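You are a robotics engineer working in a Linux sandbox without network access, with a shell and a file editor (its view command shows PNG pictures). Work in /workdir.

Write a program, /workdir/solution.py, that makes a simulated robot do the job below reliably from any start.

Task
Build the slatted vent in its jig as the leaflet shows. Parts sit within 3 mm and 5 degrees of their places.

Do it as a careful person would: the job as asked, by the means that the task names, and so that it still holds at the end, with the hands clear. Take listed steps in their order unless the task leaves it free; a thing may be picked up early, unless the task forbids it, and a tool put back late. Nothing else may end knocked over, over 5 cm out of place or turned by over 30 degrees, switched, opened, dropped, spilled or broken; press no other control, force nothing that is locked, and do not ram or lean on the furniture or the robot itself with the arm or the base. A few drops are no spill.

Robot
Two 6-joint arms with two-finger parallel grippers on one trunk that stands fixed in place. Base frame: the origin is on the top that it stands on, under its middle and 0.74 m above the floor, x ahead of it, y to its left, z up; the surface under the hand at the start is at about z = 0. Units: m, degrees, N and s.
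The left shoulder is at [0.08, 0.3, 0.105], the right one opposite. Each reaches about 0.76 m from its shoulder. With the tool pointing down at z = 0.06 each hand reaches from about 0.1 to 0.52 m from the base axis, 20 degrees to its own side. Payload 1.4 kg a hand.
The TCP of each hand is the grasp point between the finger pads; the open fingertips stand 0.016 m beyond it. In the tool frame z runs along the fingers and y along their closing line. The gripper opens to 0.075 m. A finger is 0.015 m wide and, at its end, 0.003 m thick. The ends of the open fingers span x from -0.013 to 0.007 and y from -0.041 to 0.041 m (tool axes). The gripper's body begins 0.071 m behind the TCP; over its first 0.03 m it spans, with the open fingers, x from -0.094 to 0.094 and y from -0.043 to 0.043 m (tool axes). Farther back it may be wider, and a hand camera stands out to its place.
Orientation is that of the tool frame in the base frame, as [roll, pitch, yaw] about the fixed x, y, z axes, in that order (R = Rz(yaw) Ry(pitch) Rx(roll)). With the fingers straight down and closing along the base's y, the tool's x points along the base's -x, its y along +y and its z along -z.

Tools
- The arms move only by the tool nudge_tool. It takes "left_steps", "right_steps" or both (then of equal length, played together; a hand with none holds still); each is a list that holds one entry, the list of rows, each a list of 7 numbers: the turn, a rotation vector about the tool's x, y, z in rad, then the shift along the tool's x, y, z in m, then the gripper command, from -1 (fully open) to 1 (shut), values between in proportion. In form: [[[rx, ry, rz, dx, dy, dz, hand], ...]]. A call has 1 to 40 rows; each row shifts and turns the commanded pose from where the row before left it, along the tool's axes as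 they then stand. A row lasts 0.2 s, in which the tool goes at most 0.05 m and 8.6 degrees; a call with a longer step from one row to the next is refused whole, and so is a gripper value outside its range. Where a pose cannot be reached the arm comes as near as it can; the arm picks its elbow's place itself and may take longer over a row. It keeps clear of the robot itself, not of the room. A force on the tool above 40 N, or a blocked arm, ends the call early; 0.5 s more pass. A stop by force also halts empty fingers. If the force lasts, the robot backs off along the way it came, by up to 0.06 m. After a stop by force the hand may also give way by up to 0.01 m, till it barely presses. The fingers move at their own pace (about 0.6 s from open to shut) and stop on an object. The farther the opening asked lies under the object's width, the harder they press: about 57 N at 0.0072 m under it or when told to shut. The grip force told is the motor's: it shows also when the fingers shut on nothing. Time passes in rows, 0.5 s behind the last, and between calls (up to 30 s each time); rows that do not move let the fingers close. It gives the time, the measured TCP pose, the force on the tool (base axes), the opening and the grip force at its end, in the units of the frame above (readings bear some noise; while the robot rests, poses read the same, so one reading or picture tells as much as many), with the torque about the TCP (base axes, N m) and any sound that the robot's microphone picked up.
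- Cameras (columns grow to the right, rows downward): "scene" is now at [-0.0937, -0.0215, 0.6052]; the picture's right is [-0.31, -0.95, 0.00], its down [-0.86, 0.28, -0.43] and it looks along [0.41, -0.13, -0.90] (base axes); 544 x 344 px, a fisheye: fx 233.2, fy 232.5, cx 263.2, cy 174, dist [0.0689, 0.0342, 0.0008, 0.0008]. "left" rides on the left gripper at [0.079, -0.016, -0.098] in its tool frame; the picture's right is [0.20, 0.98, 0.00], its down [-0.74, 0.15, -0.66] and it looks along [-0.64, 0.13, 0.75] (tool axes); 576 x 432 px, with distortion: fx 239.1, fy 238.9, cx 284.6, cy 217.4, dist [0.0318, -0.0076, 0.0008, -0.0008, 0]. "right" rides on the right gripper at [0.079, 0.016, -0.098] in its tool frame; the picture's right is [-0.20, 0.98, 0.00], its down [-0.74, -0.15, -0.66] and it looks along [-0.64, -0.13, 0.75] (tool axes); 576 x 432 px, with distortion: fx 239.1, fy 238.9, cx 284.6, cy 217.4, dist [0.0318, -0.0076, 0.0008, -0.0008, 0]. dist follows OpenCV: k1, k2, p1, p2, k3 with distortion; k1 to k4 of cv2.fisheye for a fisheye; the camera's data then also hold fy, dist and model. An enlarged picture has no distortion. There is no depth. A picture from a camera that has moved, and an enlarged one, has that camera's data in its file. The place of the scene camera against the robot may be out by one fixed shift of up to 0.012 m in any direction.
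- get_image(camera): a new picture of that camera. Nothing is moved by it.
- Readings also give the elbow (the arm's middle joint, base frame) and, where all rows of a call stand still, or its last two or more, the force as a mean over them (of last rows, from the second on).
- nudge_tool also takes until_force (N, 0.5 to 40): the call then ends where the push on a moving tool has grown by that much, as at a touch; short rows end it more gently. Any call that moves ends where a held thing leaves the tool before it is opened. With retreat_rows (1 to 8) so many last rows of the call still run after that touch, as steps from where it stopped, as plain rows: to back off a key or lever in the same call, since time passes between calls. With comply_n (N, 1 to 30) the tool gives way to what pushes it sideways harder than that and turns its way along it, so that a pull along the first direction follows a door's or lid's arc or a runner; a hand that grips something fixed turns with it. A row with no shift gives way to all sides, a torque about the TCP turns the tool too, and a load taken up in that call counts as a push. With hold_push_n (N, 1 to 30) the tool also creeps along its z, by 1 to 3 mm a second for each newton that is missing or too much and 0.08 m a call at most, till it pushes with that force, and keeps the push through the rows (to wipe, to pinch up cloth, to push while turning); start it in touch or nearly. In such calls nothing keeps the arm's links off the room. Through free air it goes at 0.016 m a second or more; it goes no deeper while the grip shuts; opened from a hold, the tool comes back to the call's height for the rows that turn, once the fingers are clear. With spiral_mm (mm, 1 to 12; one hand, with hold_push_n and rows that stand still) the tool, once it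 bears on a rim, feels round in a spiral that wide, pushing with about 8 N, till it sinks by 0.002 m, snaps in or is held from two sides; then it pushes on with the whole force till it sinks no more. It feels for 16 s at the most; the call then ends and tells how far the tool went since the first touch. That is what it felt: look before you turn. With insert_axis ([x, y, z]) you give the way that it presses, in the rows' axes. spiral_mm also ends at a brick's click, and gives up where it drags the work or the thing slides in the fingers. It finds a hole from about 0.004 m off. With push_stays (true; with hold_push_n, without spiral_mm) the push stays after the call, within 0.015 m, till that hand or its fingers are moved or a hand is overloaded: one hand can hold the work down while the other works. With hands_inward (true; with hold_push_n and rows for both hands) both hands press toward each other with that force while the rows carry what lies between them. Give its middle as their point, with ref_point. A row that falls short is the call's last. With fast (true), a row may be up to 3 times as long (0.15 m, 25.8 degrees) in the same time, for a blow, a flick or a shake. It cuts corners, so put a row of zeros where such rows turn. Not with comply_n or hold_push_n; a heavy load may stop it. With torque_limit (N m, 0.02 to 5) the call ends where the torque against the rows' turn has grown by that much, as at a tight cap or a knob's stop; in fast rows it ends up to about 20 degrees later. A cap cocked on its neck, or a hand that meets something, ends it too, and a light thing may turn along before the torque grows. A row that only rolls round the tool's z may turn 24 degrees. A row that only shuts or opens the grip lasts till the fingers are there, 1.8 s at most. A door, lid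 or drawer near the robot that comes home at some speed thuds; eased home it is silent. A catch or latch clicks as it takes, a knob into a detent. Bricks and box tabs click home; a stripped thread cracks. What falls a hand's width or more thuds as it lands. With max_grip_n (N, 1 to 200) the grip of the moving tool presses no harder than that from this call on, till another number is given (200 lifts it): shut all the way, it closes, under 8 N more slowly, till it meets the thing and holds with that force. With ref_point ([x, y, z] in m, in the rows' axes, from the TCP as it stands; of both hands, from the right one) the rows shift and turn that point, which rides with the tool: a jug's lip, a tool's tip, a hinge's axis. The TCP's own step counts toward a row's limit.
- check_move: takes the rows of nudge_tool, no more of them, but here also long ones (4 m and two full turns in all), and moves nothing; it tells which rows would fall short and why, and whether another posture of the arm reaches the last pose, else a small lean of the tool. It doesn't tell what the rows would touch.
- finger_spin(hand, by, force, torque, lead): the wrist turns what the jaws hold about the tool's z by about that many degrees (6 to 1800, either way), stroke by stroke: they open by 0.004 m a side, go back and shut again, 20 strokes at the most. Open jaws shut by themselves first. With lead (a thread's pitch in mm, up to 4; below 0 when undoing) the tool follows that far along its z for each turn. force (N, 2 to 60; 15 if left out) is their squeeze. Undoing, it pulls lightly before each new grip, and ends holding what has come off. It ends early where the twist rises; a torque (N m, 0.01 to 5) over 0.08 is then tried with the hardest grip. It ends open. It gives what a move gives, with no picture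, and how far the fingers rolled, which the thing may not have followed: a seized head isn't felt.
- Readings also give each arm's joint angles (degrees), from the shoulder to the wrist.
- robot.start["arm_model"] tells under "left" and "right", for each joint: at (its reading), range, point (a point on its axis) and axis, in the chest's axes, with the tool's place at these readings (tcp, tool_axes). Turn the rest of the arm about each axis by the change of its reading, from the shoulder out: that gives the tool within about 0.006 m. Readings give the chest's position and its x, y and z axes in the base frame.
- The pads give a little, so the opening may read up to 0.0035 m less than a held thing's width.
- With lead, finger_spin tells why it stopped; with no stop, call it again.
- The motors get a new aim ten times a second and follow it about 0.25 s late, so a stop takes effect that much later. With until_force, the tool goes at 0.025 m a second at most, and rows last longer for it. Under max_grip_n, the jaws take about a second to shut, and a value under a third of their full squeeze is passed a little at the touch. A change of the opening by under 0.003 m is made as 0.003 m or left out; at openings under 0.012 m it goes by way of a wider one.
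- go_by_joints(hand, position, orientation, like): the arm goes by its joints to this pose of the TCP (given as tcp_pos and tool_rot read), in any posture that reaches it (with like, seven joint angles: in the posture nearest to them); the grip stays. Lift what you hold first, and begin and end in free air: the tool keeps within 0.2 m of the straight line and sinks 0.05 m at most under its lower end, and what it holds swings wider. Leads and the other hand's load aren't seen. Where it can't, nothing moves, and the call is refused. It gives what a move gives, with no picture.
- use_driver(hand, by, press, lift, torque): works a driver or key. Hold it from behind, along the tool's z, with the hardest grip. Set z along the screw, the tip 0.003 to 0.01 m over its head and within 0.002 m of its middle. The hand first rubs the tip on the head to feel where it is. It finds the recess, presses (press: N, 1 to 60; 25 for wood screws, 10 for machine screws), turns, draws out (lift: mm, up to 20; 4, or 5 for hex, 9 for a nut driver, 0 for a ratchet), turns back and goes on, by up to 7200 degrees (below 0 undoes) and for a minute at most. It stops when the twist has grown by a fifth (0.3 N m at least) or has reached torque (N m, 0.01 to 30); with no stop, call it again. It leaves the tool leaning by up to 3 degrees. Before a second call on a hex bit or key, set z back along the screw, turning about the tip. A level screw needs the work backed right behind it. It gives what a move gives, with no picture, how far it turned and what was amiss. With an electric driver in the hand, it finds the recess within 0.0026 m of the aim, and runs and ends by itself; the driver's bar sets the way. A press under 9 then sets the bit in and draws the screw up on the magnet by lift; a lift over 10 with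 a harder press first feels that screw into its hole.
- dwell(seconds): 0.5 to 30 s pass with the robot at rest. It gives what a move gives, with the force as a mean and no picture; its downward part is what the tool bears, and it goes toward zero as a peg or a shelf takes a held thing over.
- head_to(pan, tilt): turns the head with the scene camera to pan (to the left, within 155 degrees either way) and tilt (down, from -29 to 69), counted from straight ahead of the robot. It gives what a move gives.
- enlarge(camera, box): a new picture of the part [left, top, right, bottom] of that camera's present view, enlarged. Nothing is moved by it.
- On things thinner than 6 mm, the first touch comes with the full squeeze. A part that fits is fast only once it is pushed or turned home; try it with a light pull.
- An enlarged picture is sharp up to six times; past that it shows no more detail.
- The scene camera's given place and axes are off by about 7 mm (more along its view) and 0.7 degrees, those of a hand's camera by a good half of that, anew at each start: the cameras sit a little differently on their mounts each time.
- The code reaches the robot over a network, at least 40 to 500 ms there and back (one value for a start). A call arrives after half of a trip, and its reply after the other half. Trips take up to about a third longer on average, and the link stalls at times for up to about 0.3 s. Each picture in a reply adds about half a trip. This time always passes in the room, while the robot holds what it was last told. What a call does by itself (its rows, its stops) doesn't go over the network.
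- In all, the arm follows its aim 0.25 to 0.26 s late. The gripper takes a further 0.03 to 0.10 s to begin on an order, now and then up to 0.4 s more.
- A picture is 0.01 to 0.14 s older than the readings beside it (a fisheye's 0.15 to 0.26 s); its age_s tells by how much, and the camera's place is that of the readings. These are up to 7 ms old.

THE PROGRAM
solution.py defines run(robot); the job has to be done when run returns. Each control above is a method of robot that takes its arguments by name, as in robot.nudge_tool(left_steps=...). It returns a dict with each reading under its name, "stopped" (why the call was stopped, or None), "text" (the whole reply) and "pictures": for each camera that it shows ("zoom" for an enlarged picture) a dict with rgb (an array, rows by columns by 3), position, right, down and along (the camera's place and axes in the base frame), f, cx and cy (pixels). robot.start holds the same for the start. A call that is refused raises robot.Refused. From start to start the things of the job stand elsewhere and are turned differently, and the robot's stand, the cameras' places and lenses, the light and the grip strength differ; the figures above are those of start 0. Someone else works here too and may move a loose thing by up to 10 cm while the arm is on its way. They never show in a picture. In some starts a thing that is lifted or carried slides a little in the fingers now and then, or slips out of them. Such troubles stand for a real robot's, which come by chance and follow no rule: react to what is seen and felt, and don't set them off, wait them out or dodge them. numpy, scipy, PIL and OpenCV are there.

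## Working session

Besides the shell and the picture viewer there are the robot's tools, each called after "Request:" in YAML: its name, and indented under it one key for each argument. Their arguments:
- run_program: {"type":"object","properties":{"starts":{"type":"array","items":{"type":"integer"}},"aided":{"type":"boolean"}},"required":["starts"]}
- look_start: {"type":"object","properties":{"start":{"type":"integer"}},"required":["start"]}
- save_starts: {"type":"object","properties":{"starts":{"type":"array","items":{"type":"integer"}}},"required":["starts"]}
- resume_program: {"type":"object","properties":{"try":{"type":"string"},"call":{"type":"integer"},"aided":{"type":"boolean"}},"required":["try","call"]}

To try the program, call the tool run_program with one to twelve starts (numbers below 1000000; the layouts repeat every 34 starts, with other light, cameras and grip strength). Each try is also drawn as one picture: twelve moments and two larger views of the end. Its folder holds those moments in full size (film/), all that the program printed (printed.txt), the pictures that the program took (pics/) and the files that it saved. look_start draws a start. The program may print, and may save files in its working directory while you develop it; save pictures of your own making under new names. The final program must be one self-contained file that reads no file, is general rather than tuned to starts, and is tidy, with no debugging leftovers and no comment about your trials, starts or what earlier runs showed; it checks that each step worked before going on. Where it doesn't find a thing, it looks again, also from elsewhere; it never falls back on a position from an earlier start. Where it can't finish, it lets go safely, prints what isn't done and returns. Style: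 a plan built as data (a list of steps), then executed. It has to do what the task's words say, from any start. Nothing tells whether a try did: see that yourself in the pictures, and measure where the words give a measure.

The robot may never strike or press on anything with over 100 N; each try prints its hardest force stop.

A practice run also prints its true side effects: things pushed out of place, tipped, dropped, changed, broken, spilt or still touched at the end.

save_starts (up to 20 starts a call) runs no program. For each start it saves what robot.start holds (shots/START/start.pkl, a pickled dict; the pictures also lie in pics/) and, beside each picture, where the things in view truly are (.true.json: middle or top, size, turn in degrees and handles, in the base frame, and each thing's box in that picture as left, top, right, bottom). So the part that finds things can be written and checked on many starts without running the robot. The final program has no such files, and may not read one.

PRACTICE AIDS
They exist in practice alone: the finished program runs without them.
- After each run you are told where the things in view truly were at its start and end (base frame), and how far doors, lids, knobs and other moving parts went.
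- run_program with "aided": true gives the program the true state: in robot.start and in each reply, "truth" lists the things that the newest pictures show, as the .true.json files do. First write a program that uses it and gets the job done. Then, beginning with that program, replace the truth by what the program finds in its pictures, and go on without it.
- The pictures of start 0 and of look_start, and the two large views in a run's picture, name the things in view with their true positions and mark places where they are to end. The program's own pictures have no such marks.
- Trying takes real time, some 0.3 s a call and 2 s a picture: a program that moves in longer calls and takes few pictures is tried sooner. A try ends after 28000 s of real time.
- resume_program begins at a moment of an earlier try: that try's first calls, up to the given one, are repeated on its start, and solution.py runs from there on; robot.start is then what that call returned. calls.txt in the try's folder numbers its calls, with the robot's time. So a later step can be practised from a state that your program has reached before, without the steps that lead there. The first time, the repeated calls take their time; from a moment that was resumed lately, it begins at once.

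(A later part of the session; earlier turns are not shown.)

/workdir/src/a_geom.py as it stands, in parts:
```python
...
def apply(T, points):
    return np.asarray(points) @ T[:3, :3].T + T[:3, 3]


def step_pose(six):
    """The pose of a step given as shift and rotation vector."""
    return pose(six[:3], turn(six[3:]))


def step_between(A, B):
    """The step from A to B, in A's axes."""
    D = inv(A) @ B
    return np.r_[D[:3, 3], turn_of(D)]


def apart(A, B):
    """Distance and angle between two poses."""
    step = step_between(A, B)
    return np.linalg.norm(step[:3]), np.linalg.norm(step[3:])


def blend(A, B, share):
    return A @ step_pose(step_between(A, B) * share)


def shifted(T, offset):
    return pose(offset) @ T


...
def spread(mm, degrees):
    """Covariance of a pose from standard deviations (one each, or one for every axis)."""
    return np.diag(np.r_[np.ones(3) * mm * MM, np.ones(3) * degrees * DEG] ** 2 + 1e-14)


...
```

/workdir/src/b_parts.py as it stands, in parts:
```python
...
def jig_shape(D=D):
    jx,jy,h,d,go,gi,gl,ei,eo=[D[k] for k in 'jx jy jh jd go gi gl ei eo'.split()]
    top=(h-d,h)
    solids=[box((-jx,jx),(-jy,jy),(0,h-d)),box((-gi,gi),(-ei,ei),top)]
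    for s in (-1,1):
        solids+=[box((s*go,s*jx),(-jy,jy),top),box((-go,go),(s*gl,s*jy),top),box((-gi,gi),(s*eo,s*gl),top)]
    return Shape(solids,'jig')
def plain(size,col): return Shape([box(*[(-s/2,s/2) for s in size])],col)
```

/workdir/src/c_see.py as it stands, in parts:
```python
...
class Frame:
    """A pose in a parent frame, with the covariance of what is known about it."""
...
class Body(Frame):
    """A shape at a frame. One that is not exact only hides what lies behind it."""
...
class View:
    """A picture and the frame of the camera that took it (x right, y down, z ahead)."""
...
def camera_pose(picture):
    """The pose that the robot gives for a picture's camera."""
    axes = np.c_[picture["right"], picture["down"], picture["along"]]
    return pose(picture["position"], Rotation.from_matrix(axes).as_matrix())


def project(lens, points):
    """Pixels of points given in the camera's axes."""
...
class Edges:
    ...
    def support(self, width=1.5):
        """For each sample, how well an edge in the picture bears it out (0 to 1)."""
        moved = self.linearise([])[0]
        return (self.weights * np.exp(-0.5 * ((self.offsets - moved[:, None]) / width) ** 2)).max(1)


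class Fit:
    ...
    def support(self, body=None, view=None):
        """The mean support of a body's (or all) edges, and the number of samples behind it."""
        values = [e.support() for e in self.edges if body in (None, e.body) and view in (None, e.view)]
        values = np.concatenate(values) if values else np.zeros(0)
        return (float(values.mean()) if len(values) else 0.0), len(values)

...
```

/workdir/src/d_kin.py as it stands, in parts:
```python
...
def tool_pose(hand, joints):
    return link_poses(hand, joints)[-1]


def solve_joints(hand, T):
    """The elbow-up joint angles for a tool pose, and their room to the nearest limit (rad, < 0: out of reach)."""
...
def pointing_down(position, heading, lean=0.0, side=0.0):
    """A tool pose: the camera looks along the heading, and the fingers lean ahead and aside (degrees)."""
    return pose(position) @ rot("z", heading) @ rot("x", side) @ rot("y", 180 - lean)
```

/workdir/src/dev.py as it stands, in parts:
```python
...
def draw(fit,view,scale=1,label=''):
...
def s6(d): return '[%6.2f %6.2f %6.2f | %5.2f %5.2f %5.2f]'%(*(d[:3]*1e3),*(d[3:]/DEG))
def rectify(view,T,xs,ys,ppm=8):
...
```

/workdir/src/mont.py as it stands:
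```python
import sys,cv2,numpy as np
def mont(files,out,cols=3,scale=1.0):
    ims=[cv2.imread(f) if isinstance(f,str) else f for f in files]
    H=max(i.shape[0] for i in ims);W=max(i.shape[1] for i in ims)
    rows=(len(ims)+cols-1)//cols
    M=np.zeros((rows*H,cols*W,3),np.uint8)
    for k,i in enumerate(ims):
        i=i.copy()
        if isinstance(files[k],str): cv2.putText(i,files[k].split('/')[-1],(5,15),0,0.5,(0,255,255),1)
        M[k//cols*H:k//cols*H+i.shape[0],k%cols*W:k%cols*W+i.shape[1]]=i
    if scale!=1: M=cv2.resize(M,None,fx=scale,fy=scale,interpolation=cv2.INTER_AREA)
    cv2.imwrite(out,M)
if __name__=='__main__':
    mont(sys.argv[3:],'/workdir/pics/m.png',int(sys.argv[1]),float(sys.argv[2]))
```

```bash
cd /workdir; cat > src/xl2.py <<'E'
exec(open('/workdir/src/dev.py').read())
class X:
    def __init__(s,robot):
        s.r=robot; s.last=robot.start; s.log=[]
        s.cmd={h:s.pose(h) for h in HANDS}; s.g={'left':-1,'right':-1}
        s.log.append(dict(tag='start',rep=robot.start))
    def pose(s,h): return pose(s.last[h+'_tcp_pos'],Rotation.from_euler('xyz',s.last[h+'_tool_rot'],degrees=True).as_matrix())
    def sync(s,h,T=None):
        T=s.cmd[h] if T is None else T
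        s.last=s.r.go_by_joints(hand=h,position=T[:3,3].tolist(),orientation=Rotation.from_matrix(T[:3,:3]).as_euler('xyz',degrees=True).tolist()); s.cmd[h]=T
    def path(s,h,Ts,g=None,step=0.03,hold=1,joint=False,**k):
        if g is not None: s.g[h]=g
        rows=[];A=s.cmd[h]
        for B in Ts:
            qa,qb=solve_joints(h,A)[0],solve_joints(h,B)[0]
            if solve_joints(h,B)[1]<0: print('UNREACH',h,B[:3,3],qb/DEG); return None
            d,a=apart(A,B)
            n=int(max(1,np.ceil(d/step),np.ceil(a/0.11),np.ceil(np.abs(qa-qb).max()/0.08) if joint else 1))
            P=A
            for i in range(1,n+1):
                Q=tool_pose(h,qa+(qb-qa)*i/n) if joint else blend(A,B,i/n)
                if solve_joints(h,Q)[1]<0: print('UNREACH path',h)
                d=step_between(P,Q); rows.append([*map(float,d[3:]),*map(float,d[:3]),s.g[h]]);P=Q
            A=B
        rows+=[[0,0,0,0,0,0,s.g[h]]]*hold
        for i in range(0,len(rows),40):
            s.last=s.r.nudge_tool(**{h+'_steps':[rows[i:i+40]]},**k)
            if s.last['stopped']: print('STOP',s.last['stopped']); break
        s.cmd[h]=A if not s.last['stopped'] else s.pose(h)
        return s.last
    def show(s,h,tag=''):
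        r=s.last
        print(tag,r['clock'],r[h+'_tcp_pos'],r[h+'_tool_rot'],'qerr',(solve_joints(h,s.pose(h))[0]-solve_joints(h,s.cmd[h])[0])/DEG,'F',r[h+'_force'],'w',r[h+'_width'],r[h+'_gripper_force'])
    def pic(s,cam,tag,box=None,write=True):
        r=s.r.get_image(camera=cam) if box is None else s.r.enlarge(camera=cam,box=[int(b) for b in box])
        p=list(r['pictures'].values())[0]
        if write: cv2.imwrite(f'{tag}.png',p['rgb'][:,:,::-1])
        s.log.append(dict(tag=tag,cam=cam,box=box,pic=p,truth=r.get('truth'),rep={k:v for k,v in s.last.items() if k not in('pictures','truth')},cmd=dict(s.cmd)))
        return p
    def zoom(s,cam,tag,full,P,half):
        c=project(full,apply(inv(camera_pose(full)),np.array(P,float)))
        H,W=full['rgb'].shape[:2]; hs=np.array([half*(1 if cam=='scene' else 4/3),half])
        c=np.clip(c,hs,np.array([W,H])-hs)
        return s.pic(cam,tag,[*(c-hs),*(c+hs)])
    def save(s): pickle.dump(s.log,open('log.pkl','wb'))
E
cat > solution.py <<'E'
exec(open('/workdir/src/xl2.py').read())
def run(robot):
    x=X(robot)
    x.last=robot.head_to(pan=0,tilt=55)
    S=x.pic('scene','s0')
    x.zoom('scene','sjig',S,(0.3135,0,0),65)
    # jamb details
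    k=0
    for p,psi,lean,P in [((0.25,0.2,0.085),70,10,(0.25,0.2,0.025)),((0.33,0.2,0.085),80,15,(0.33,0.2,0.025)),((0.39,0.2,0.085),80,15,(0.39,0.2,0.025)),((0.2,0.19,0.085),60,15,(0.18,0.2,0.025)),((0.25,0.26,0.09),80,20,(0.25,0.27,0.03)),((0.3,0.15,0.09),-90,0,(0.3,0.22,0.046)),((0.2,0.15,0.09),-90,0,(0.18,0.22,0.046)),((0.4,0.15,0.09),-90,5,(0.4,0.22,0.046)),((0.45,0.1,0.09),-20,20,(0.436,0.107,0.03)),((0.44,0.16,0.08),-90,15,(0.436,0.16,0.03)),((0.3,0.33,0.08),0,0,(0.23,0.322,0.01))]:
        x.path('left',[pointing_down(p,psi,lean)],joint=True,hold=3); x.show('left',k); F=x.pic('left',f'j{k}'); x.zoom('left',f'j{k}z',F,P,65); k+=1
    for h,sg in (('left',1),('right',-1)):
        k=0
        for p,psi,lean,side,g in [((0.3,0.02,0.11),-100,15,0,-1),((0.3,0.02,0.11),-100,15,0,1),((0.3,0.05,0.11),-50,15,0,0),((0.33,0.05,0.11),0,10,0,-1),((0.33,0.05,0.11),0,10,0,1),((0.33,0.05,0.11),0,10,-35,-0.5),((0.25,0.05,0.11),50,10,0,-1),((0.25,0.1,0.11),-150,0,0,-1),((0.3,0.05,0.13),-90,40,0,-1),((0.3,0.05,0.13),-90,40,0,0.5)]:
            p=(p[0],p[1]*sg,p[2]); T=pointing_down(p,psi*sg,lean,side*sg)
            x.path(h,[T],joint=True,hold=5,g=g); x.show(h,k); x.pic(h,f'g{h[0]}{k}'); x.zoom('scene',f'g{h[0]}{k}s',S,apply(T,(-0.01,0,-0.05)),45); k+=1
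        if h=='right':
            for p,psi,lean,P in [((0.46,-0.11,0.075),25,25,(0.465,-0.11,0.03)),((0.46,-0.13,0.075),90,25,(0.465,-0.13,0.03)),((0.24,-0.23,0.09),0,20,(0.225,-0.23,0.04)),((0.25,-0.24,0.09),90,10,(0.235,-0.26,0.04)),((0.43,-0.36,0.05),0,20,(0.42,-0.345,0.01)),((0.43,-0.30,0.08),90,0,(0.428,-0.335,0.01))]:
                x.path(h,[shifted(x.cmd[h],(0,0,0.1-min(0.1,x.cmd[h][2,3]))),pointing_down((p[0],p[1],0.1),psi,lean),pointing_down(p,psi,lean)],joint=True,hold=3,g=-1); x.show(h,k); F=x.pic(h,f'p{k}'); x.zoom(h,f'p{k}z',F,P,50); k+=1
        # sweeps
        T=pointing_down((0.33,0.03*sg,0.1),-70*sg,10)
        x.path(h,[T],joint=True,g=-1); x.sync(h)
        q0=solve_joints(h,T)[0]
        for j in range(6):
            a=[0.3,0.3,0.3,0.5,0.5,0.5][j]
            for i,d in enumerate([1,2,3,4,6,5,4,3,2,1,0,-1,-2,-4,-3,-2,-1,0,1,0]):
                q=q0.copy(); q[j]+=d*a*DEG
                x.path(h,[tool_pose(h,q)],hold=2); x.pic(h,f'w{h[0]}{j}_{i}',write=False)
        x.path(h,[pointing_down((0.3,0.35*sg,0.12),0)],joint=True)
    x.save()
E
```

```text
(no output)
```

Request:
run_program:
  starts: [0]
  aided: true

```text
start 0: the program ran to its end; ended at 573 s after 602 calls; force stops 0; side effects: none; picture: runs/006_start0/film.png
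truly, at the start (base frame, m): near jamb middle [0.288, 0.21, 0.023], turned 179.0 degrees; end board middle [0.436, 0.107, 0.023], turned -4.0 degrees; long facing middle [0.365, 0.322, 0.006], turned 0.0 degrees; short facing middle [0.428, -0.404, 0.006], turned -2.0 degrees; far jamb middle [0.324, 0.273, 0.023], turned -2.0 degrees; end board middle [0.526, 0.012, 0.023], turned -13.0 degrees; long facing middle [0.383, 0.402, 0.006], turned -3.0 degrees; short facing middle [0.525, -0.328, 0.006], turned -163.0 degrees; cedar slat middle [0.288, -0.217, 0.028], turned -90.0 degrees; cedar slat middle [0.288, -0.255, 0.028], turned -90.0 degrees; cedar slat middle [0.288, -0.293, 0.028], turned -90.0 degrees; cedar slat middle [0.288, -0.331, 0.028], turned -90.0 degrees; cedar slat middle [0.288, -0.369, 0.028], turned -90.0 degrees; cedar slat middle [0.288, -0.407, 0.028], turned -90.0 degrees; dowel middle [0.465, -0.073, 0.022], turned -90.0 degrees; dowel middle [0.465, -0.111, 0.022], turned -90.0 degrees
truly, at the end (base frame, m): near jamb middle [0.288, 0.21, 0.023], turned 179.0 degrees; end board middle [0.436, 0.107, 0.023], turned -4.0 degrees; long facing middle [0.365, 0.322, 0.006], turned 0.0 degrees; short facing middle [0.428, -0.404, 0.006], turned -2.0 degrees; far jamb middle [0.324, 0.273, 0.023], turned -2.0 degrees; end board middle [0.526, 0.012, 0.023], turned -13.0 degrees; long facing middle [0.383, 0.402, 0.006], turned -3.0 degrees; short facing middle [0.525, -0.328, 0.006], turned -163.0 degrees; cedar slat middle [0.288, -0.217, 0.028], turned -90.0 degrees; cedar slat middle [0.288, -0.255, 0.028], turned -90.0 degrees; cedar slat middle [0.288, -0.293, 0.028], turned -90.0 degrees; cedar slat middle [0.288, -0.331,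 0.028], turned -90.0 degrees; cedar slat middle [0.288, -0.369, 0.028], turned -90.0 degrees; cedar slat middle [0.288, -0.407, 0.028], turned -90.0 degrees; dowel middle [0.465, -0.073, 0.022], turned -90.0 degrees; dowel middle [0.465, -0.111, 0.022], turned -90.0 degrees
  0.4 ] F [-1.8, 3.7, -2.0] w 0.0749 0.0
7 89.7 [0.2519, 0.1018, 0.1088] [-178.9, -0.3, 30.9] qerr [ 0.31  1.07 -0.73  0.74 -0.37 -0.6 ] F [2.5, -2.9, 0.6] w 0.0749 0.1
8 94.4 [0.2999, 0.0503, 0.125] [-179.6, 38.6, 89.7] qerr [-0.38  1.1  -0.52  0.84 -0.77  0.66] F [2.7, -2.7, 1.3] w 0.0749 0.2
9 97.2 [0.3009, 0.0506, 0.126] [-179.7, 38.9, 89.9] qerr [-0.15  0.95 -0.48  0.64 -0.61  0.52] F [2.7, -2.0, 1.6] w 0.0191 0.1
0 297.7 [0.3027, -0.021, 0.1037] [179.3, 13.7, -81.0] qerr [-0.16  1.54 -0.68  0.39  0.66  0.58] F [4.3, 3.4, 1.8] w 0.0749 0.1
1 300.5 [0.3024, -0.021, 0.1033] [179.5, 13.8, -80.7] qerr [-0.1   1.29 -0.26  0.03  0.68  0.38] F [3.4, 4.2, 1.5] w 0.0 38.3
2 305.0 [0.2979, -0.0473, 0.106] [179.3, 14.0, -129.0] qerr [ 0.26  1.14 -0.56  0.49 -0.81 -0.73] F [2.4, 2.9, 1.0] w 0.0382 0.1
3 309.3 [0.3251, -0.0494, 0.1116] [179.2, 9.9, -179.4] qerr [ 0.28 -1.18  1.29 -0.59 -0.71 -0.36] F [-5.3, -4.4, -2.6] w 0.0749 0.0
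4 312.1 [0.3256, -0.0495, 0.1117] [179.4, 9.9, -179.5] qerr [ 0.28 -0.98  0.99 -0.35 -0.55 -0.25] F [-3.3, -1.4, -1.0] w 0.0 43.8
5 316.0 [0.3303, -0.0497, 0.1055] [145.8, 7.3, 173.8] qerr [ 0.3   1.01 -0.59  0.73  0.85  0.62] F [2.7, 2.7, 0.1] w 0.0565 0.1
6 321.0 [0.2488, -0.0523, 0.1105] [179.9, 9.2, 129.8] qerr [-0.53 -0.8   0.86 -0.36 -0.76 -0.37] F [-2.1, -4.7, -2.2] w 0.0749 0.1
7 332.6 [0.2528, -0.1014, 0.1091] [179.3, -0.4, -31.1] qerr [-0.37  0.91 -0.63  0.39  0.44  0.73] F [3.0, 3.6, 1.9] w 0.0749 0.0
8 337.3 [0.2996, -0.0512, 0.1249] [179.7, 38.6, -89.8] qerr [ 0.32  0.84 -0.22  0.7   0.86 -0.57] F [2.9, 2.4, 1.2] w 0.0749 0.1
9 340.2 [0.2992, -0.0511, 0.1251] [179.3, 38.8, -90.2] qerr [ 0.22  0.83 -0.21  0.71  0.57 -0.35] F [2.1, 2.1, 0.3] w 0.0187 0.2
10 345.3 [0.46, -0.1072, 0.0864] [179.8, 25.8, -154.1] qerr [ 0.2  -0.74 -1.33  1.28 -0.5  -0.63] F [-0.1, 0.6, 2.2] w 0.0749 0.0
11 351.1 [0.459, -0.1311, 0.0842] [-179.1, 24.5, -90.0] qerr [ 0.21 -1.15 -0.33  0.68  0.83  0.5 ] F [0.0, 0.5, 2.0] w 0.0749 0.0
12 357.6 [0.2397, -0.2297, 0.0914] [179.8, 19.2, -179.7] qerr [-0.36  0.6  -0.75  0.74 -0.69 -0.55] F [3.3, -2.1, 2.4] w 0.0749 0.0
13 363.9 [0.2509, -0.2417, 0.0953] [-179.1, 9.4, -90.4] qerr [ 0.2  -0.64 -0.7   0.63  0.94  0.69] F [-0.2, -0.1, 2.6] w 0.0749 0.0
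14 369.5 [0.4312, -0.3587, 0.0578] [179.8, 20.9, -179.4] qerr [ 0.04 -0.94 -0.48  0.59 -0.53 -0.47] F [0.3, 0.3, 2.0] w 0.0749 0.0
15 375.6 [0.4304, -0.3024, 0.0875] [-179.0, 0.7, -91.0] qerr [-0.64 -1.   -0.42  0.35 -0.57  0.37] F [0.6, -0.5, 2.5] w 0.0749 0.0
```

```bash
cd /workdir; d=$(ls -d runs/* | tail -1); echo $d; cd $d;  grep -c . printed.txt; grep -i -E "unreach|stop" printed.txt; python3 ../../src/mont.py 3 1 j0z.png j1z.png j2z.png j3z.png j4z.png j5z.png j6z.png j8z.png j9z.png
```

```text
runs/006_start0
37
```

View /workdir/pics/m.png

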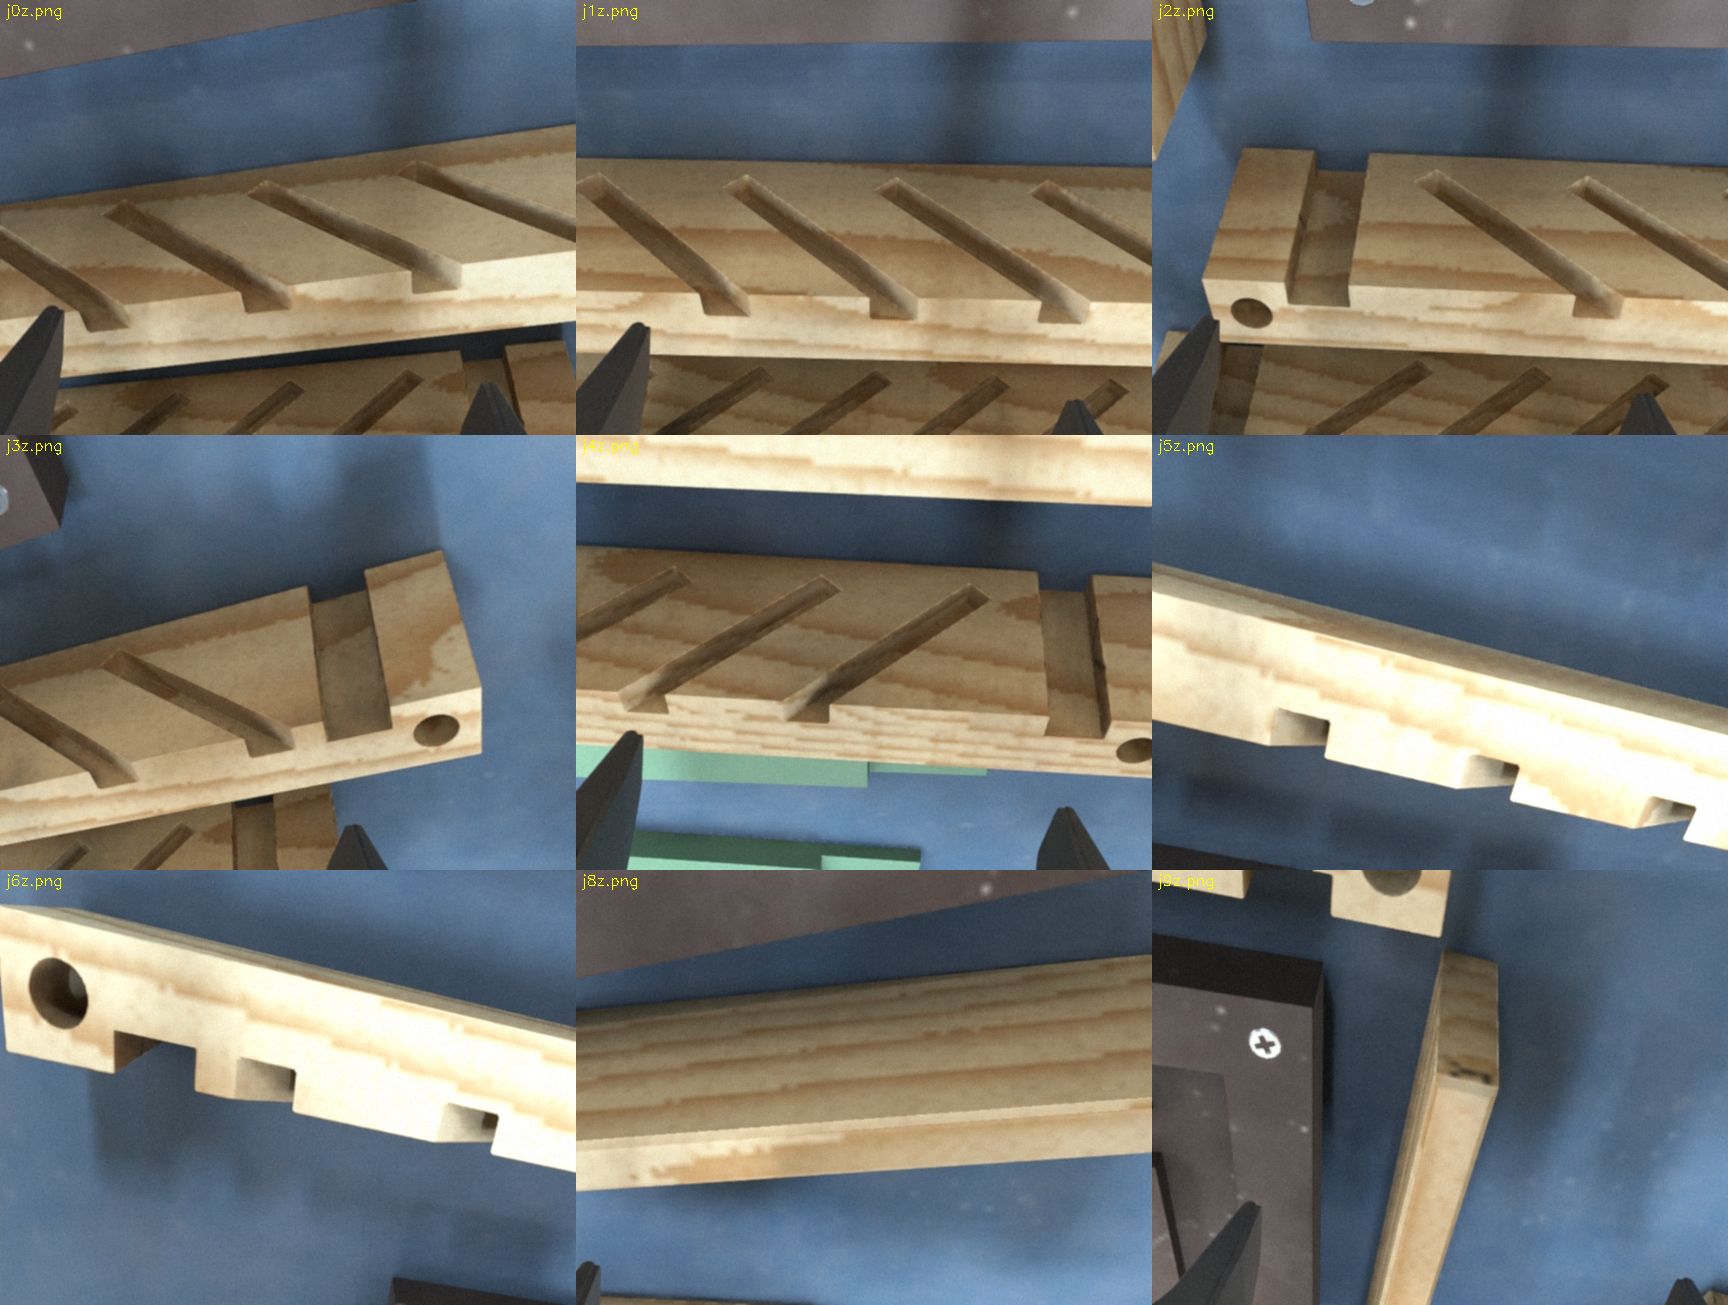

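```bash
cd /workdir; cat > /tmp/t3.py <<'E'
exec(open('/workdir/src/dev.py').read())
L={l['tag']:l for l in pickle.load(open('/workdir/runs/006_start0/log.pkl','rb')) if l['tag'][0]!='w'}
pickle.dump(L,open('/tmp/L6.pkl','wb'))
jig=Body('jig',jig_shape(),pose((0.3135,0,0)))
jb=plain((290,18,46),'pine')
nj=Body('nj',jb,pose((0.288,0.21,0.023))@rot('z',179),cov=spread((1,1,0.01),(0.01,0.01,0.5)))
fj=Body('fj',jb,pose((0.324,0.273,0.023))@rot('z',-2),cov=spread((1,1,0.01),(0.01,0.01,0.5)))
ims=[];R=[]
for k in [0,1,2,3,4,5,6,7]:
    p=L[f'j{k}']['pic']; cam=Frame(camera_pose(p)@step_pose(np.r_[.002,0,-.002,0,0,2.2*DEG]),cov=spread(4,1)); v=View(p,cam); z=View(L[f'j{k}z']['pic'],cam)
    B=[jig,nj,fj]
    f=Fit([v],B,B,[cam]).run((16,6),search=True)
    f=Fit([v,z],B,B,[cam,nj,fj]).run((8,4))
    print(k,s6(step_between(camera_pose(p),cam.T)),f.support(),nj.T[:3,3]*1e3)
    ims.append(draw(f,v,label=str(k)))
    if k<4: R.append(rectify(z,nj.T@pose((0,.009,0))@rot('x',90),[(-10,100),(-100,10),(-150,-40),(40,150)][k],(-26,26)))
    if k==6: R.append(rectify(z,nj.T@pose((0,0,.023)),(40,150),(-26,26)))
    if k==7: R.append(rectify(z,nj.T@pose((0,0,.023)),(-150,-40),(-26,26)))
mont(ims,'/workdir/pics/m2.png',3)
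mont(R,'/workdir/pics/m.png',2)
E
python3 /tmp/t3.py; cd runs/006_start0; python3 -c "
import sys; sys.path.insert(0,'../../src')
from mont import mont
mont([f'gl{k}s.png' for k in (0,1,3,4,5,7,8)]+['gl1.png','gl9.png'],'/workdir/pics/m3.png',3)"
```

```text
0 [  4.19   2.59  -6.62 |  0.22 -0.52  1.35] (0.5075427430685509, 468) [287.44 210.35  23.  ]
1 [  6.07   2.28  -8.35 |  0.51 -1.34  1.60] (0.5180009669081919, 394) [288.79 209.82  23.  ]
2 [  3.89   3.60  -8.58 |  0.90 -1.11  1.93] (0.5455105579520857, 365) [290.02 210.38  23.  ]
3 [  5.04   2.88  -5.72 |  0.13 -1.15  1.31] (0.535183433922063, 452) [287.9  210.54  23.  ]
4 [  7.22   2.55 -10.06 |  0.24 -1.89  1.36] (0.6202473880962599, 287) [287.25 209.62  23.  ]
5 [  5.41   4.43  -5.86 |  0.90 -0.54  1.67] (0.48735743797907516, 608) [288.32 210.7   23.  ]
6 [  4.47   4.67  -4.39 |  0.91 -0.17  1.98] (0.478320143494223, 591) [288.95 210.55  23.  ]
7 [  6.07   5.79  -4.55 |  0.94 -1.02  1.82] (0.5049972122949503, 499) [290.42 210.9   23.  ]
```

View /workdir/pics/m.png

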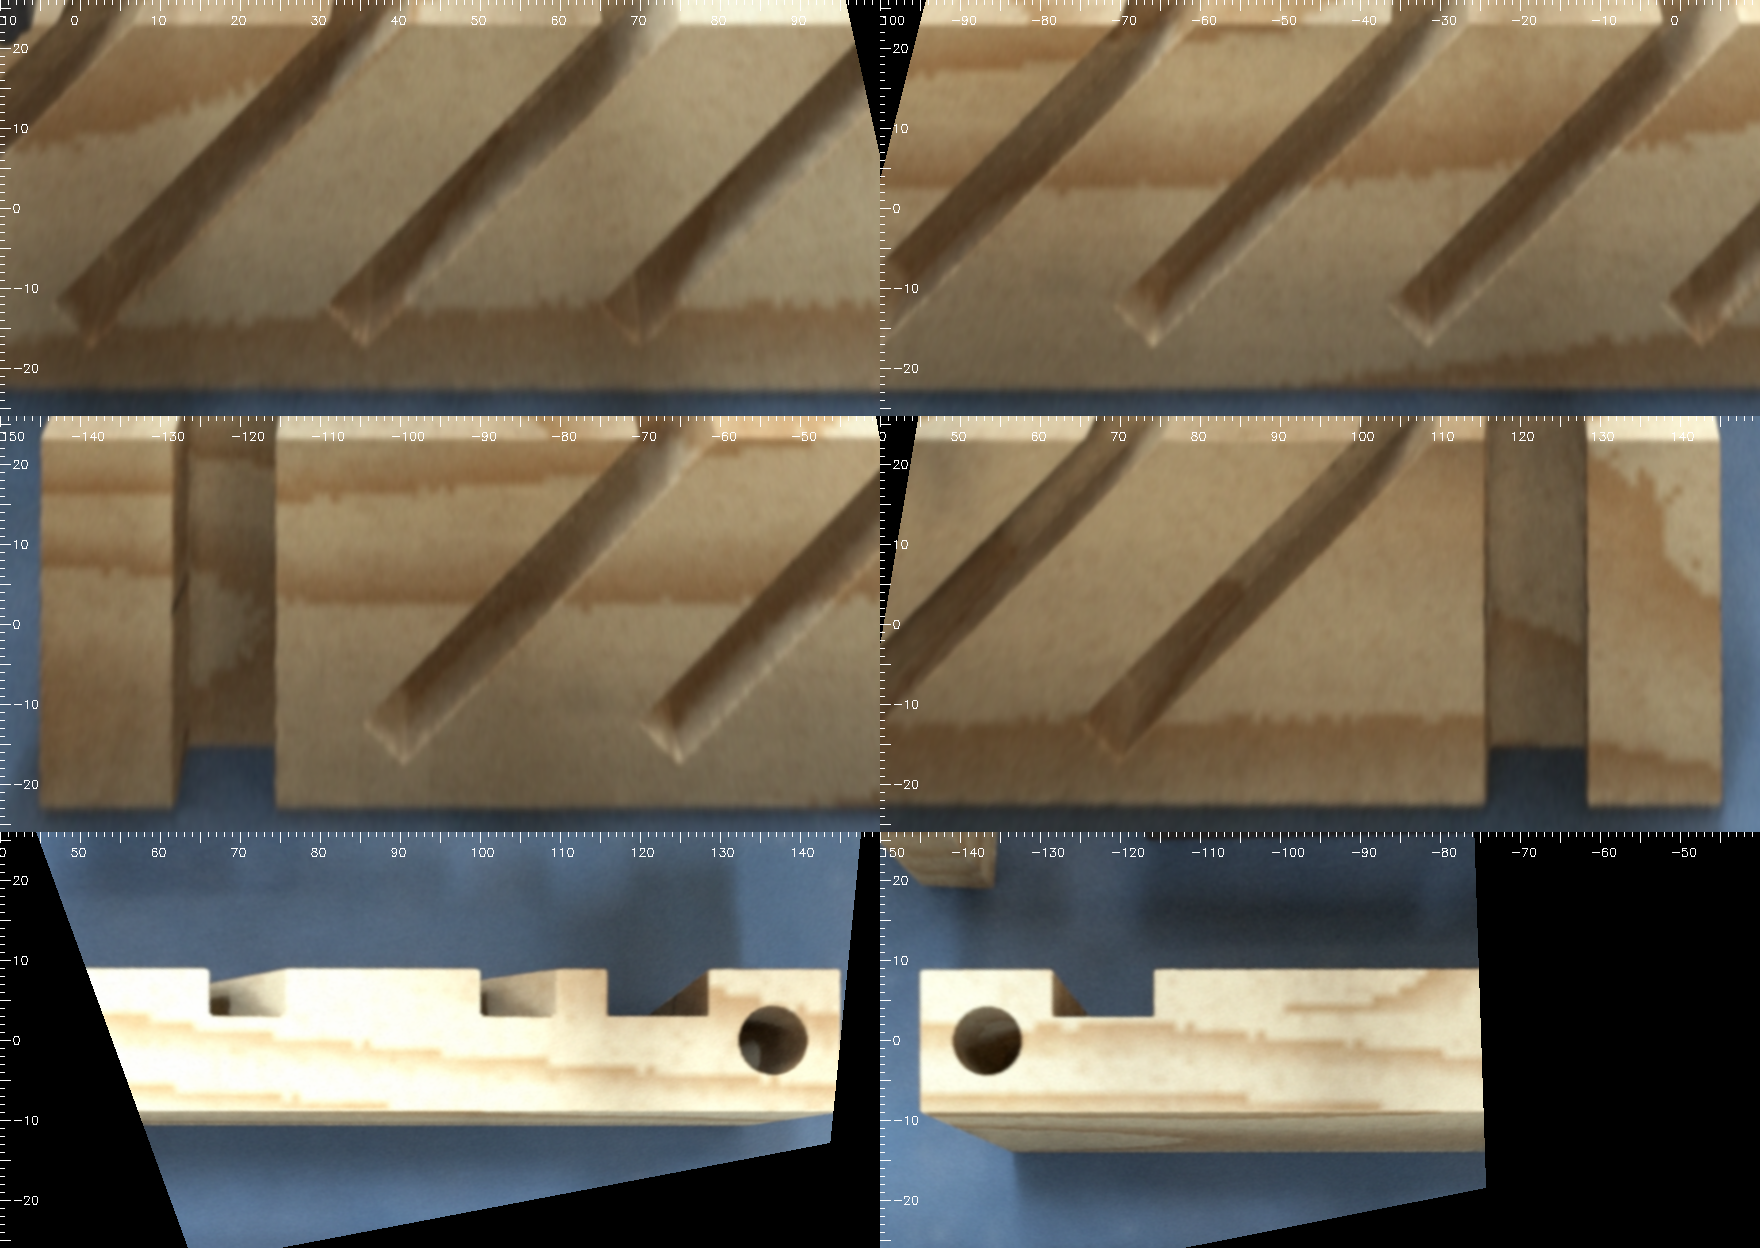

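View /workdir/pics/m3.png

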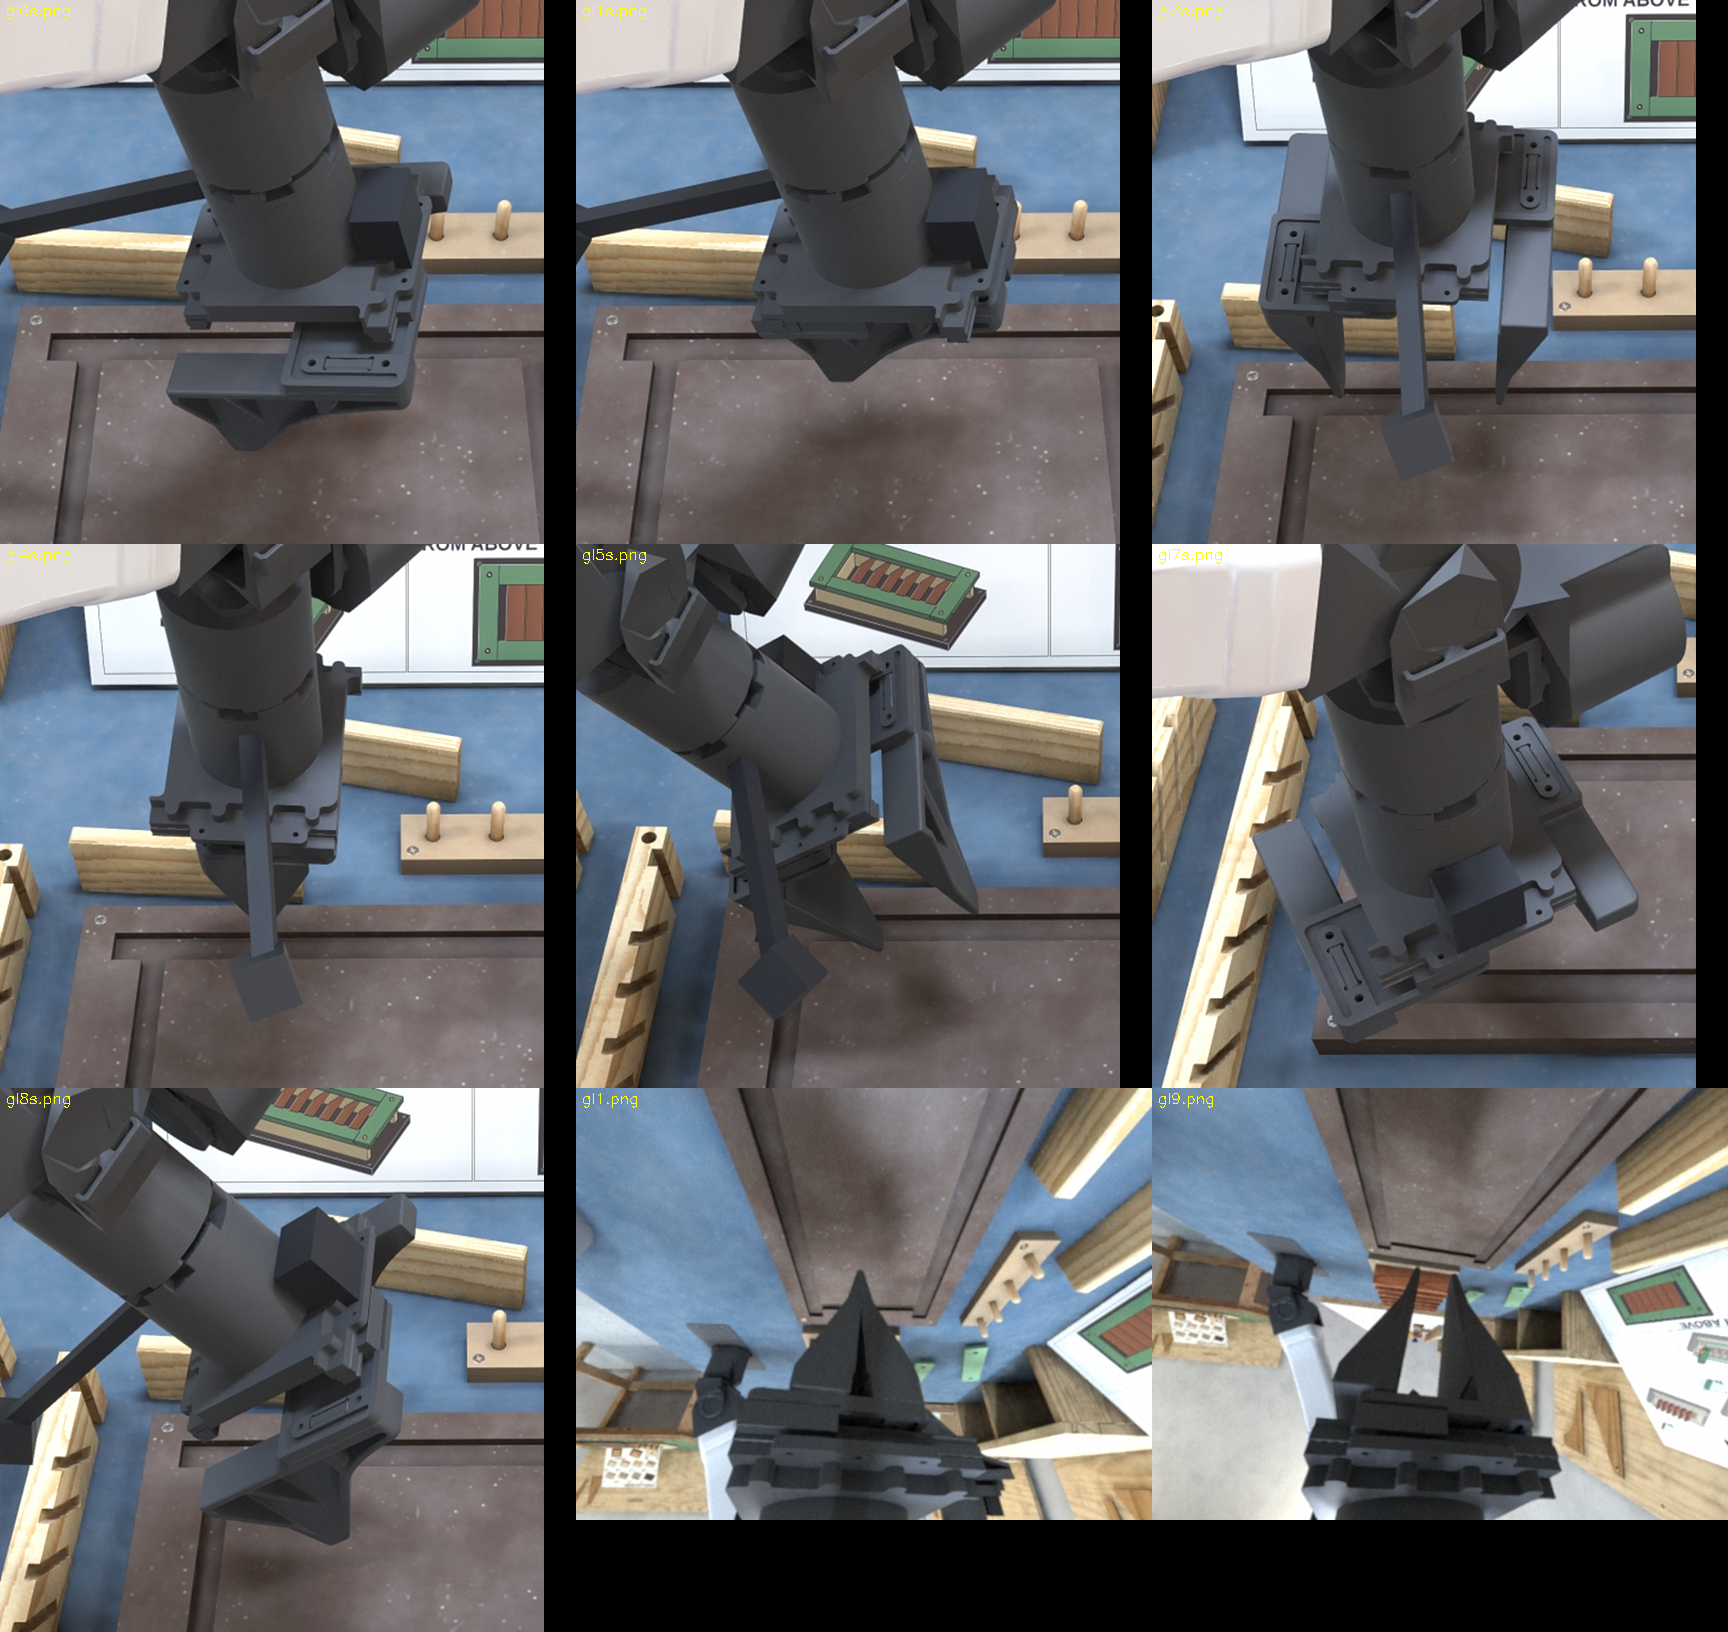

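```bash
cd /workdir; cat > /tmp/t4.py <<'E'
exec(open('/workdir/src/dev.py').read())
L=pickle.load(open('/workdir/runs/006_start0/log.pkl','rb'))
jig=Body('jig',jig_shape(),pose((0.3135,0,0)))
def rp(r,h): return pose(r[h+'_tcp_pos'],Rotation.from_euler('xyz',r[h+'_tool_rot'],degrees=True).as_matrix())
M={}
for h in HANDS: M[h]=inv(rp(L[0]['rep'],h))@camera_pose(L[0]['rep']['pictures'][h]); print(M[h].round(4).tolist())
import matplotlib; matplotlib.use('Agg'); import matplotlib.pyplot as plt
fig,ax=plt.subplots(4,6,figsize=(18,11))
for hi,h in enumerate(HANDS):
    E=np.eye(4);first=True
    for j in range(6):
        out=[]
        for l in L:
            if not l['tag'].startswith(f'w{h[0]}{j}'): continue
            p=l['pic'];cam=Frame(camera_pose(p)@E,cov=spread(8,3)); v=View(p,cam)
            f=Fit([v],[jig],[jig],[cam]).run((30,8,4) if first else (8,4),search=first); first=False
            E=inv(camera_pose(p))@cam.T
            out.append([solve_joints(h,T)[0]/DEG for T in (l['cmd'][h],camera_pose(p)@inv(M[h]),cam.T@inv(M[h]))])
        o=np.array(out)
        a=ax[hi*2,j]; a.plot(o[:,0,j],o[:,1,j],'.-'); a.plot(o[:,0,j],o[:,0,j],'k:'); a.set_title(f'{h} j{j+1} read vs cmd')
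        a=ax[hi*2+1,j]
        d=o[:,2]-o[:,1]
        for k in range(6): a.plot(d[:,k]-d[0,k],'.-',lw=2.5 if k==j else 0.6)
        a.plot(o[:,1,j]-o[0,1,j],'k:')
        a.set_title('true-read; mean '+str(d.mean(0).round(1)),fontsize=8)
plt.tight_layout(); plt.savefig('/workdir/pics/m.png',dpi=90)
E
python3 /tmp/t4.py
```

```text
[[0.2026, -0.7388, -0.6427, 0.0777], [0.9793, 0.1514, 0.1347, -0.0151], [-0.0022, -0.6567, 0.7542, -0.0989], [0.0, 0.0, 0.0, 1.0]]
[[-0.2033, -0.7385, -0.6429, 0.0798], [0.9791, -0.1544, -0.1323, 0.0157], [-0.0016, -0.6563, 0.7545, -0.0981], [0.0, 0.0, 0.0, 1.0]]Traceback (most recent call last):
  File "/tmp/t4.py", line 7, in <module>
    import matplotlib; matplotlib.use('Agg'); import matplotlib.pyplot as plt
    ^^^^^^^^^^^^^^^^^
ModuleNotFoundError: No module named 'matplotlib'
```

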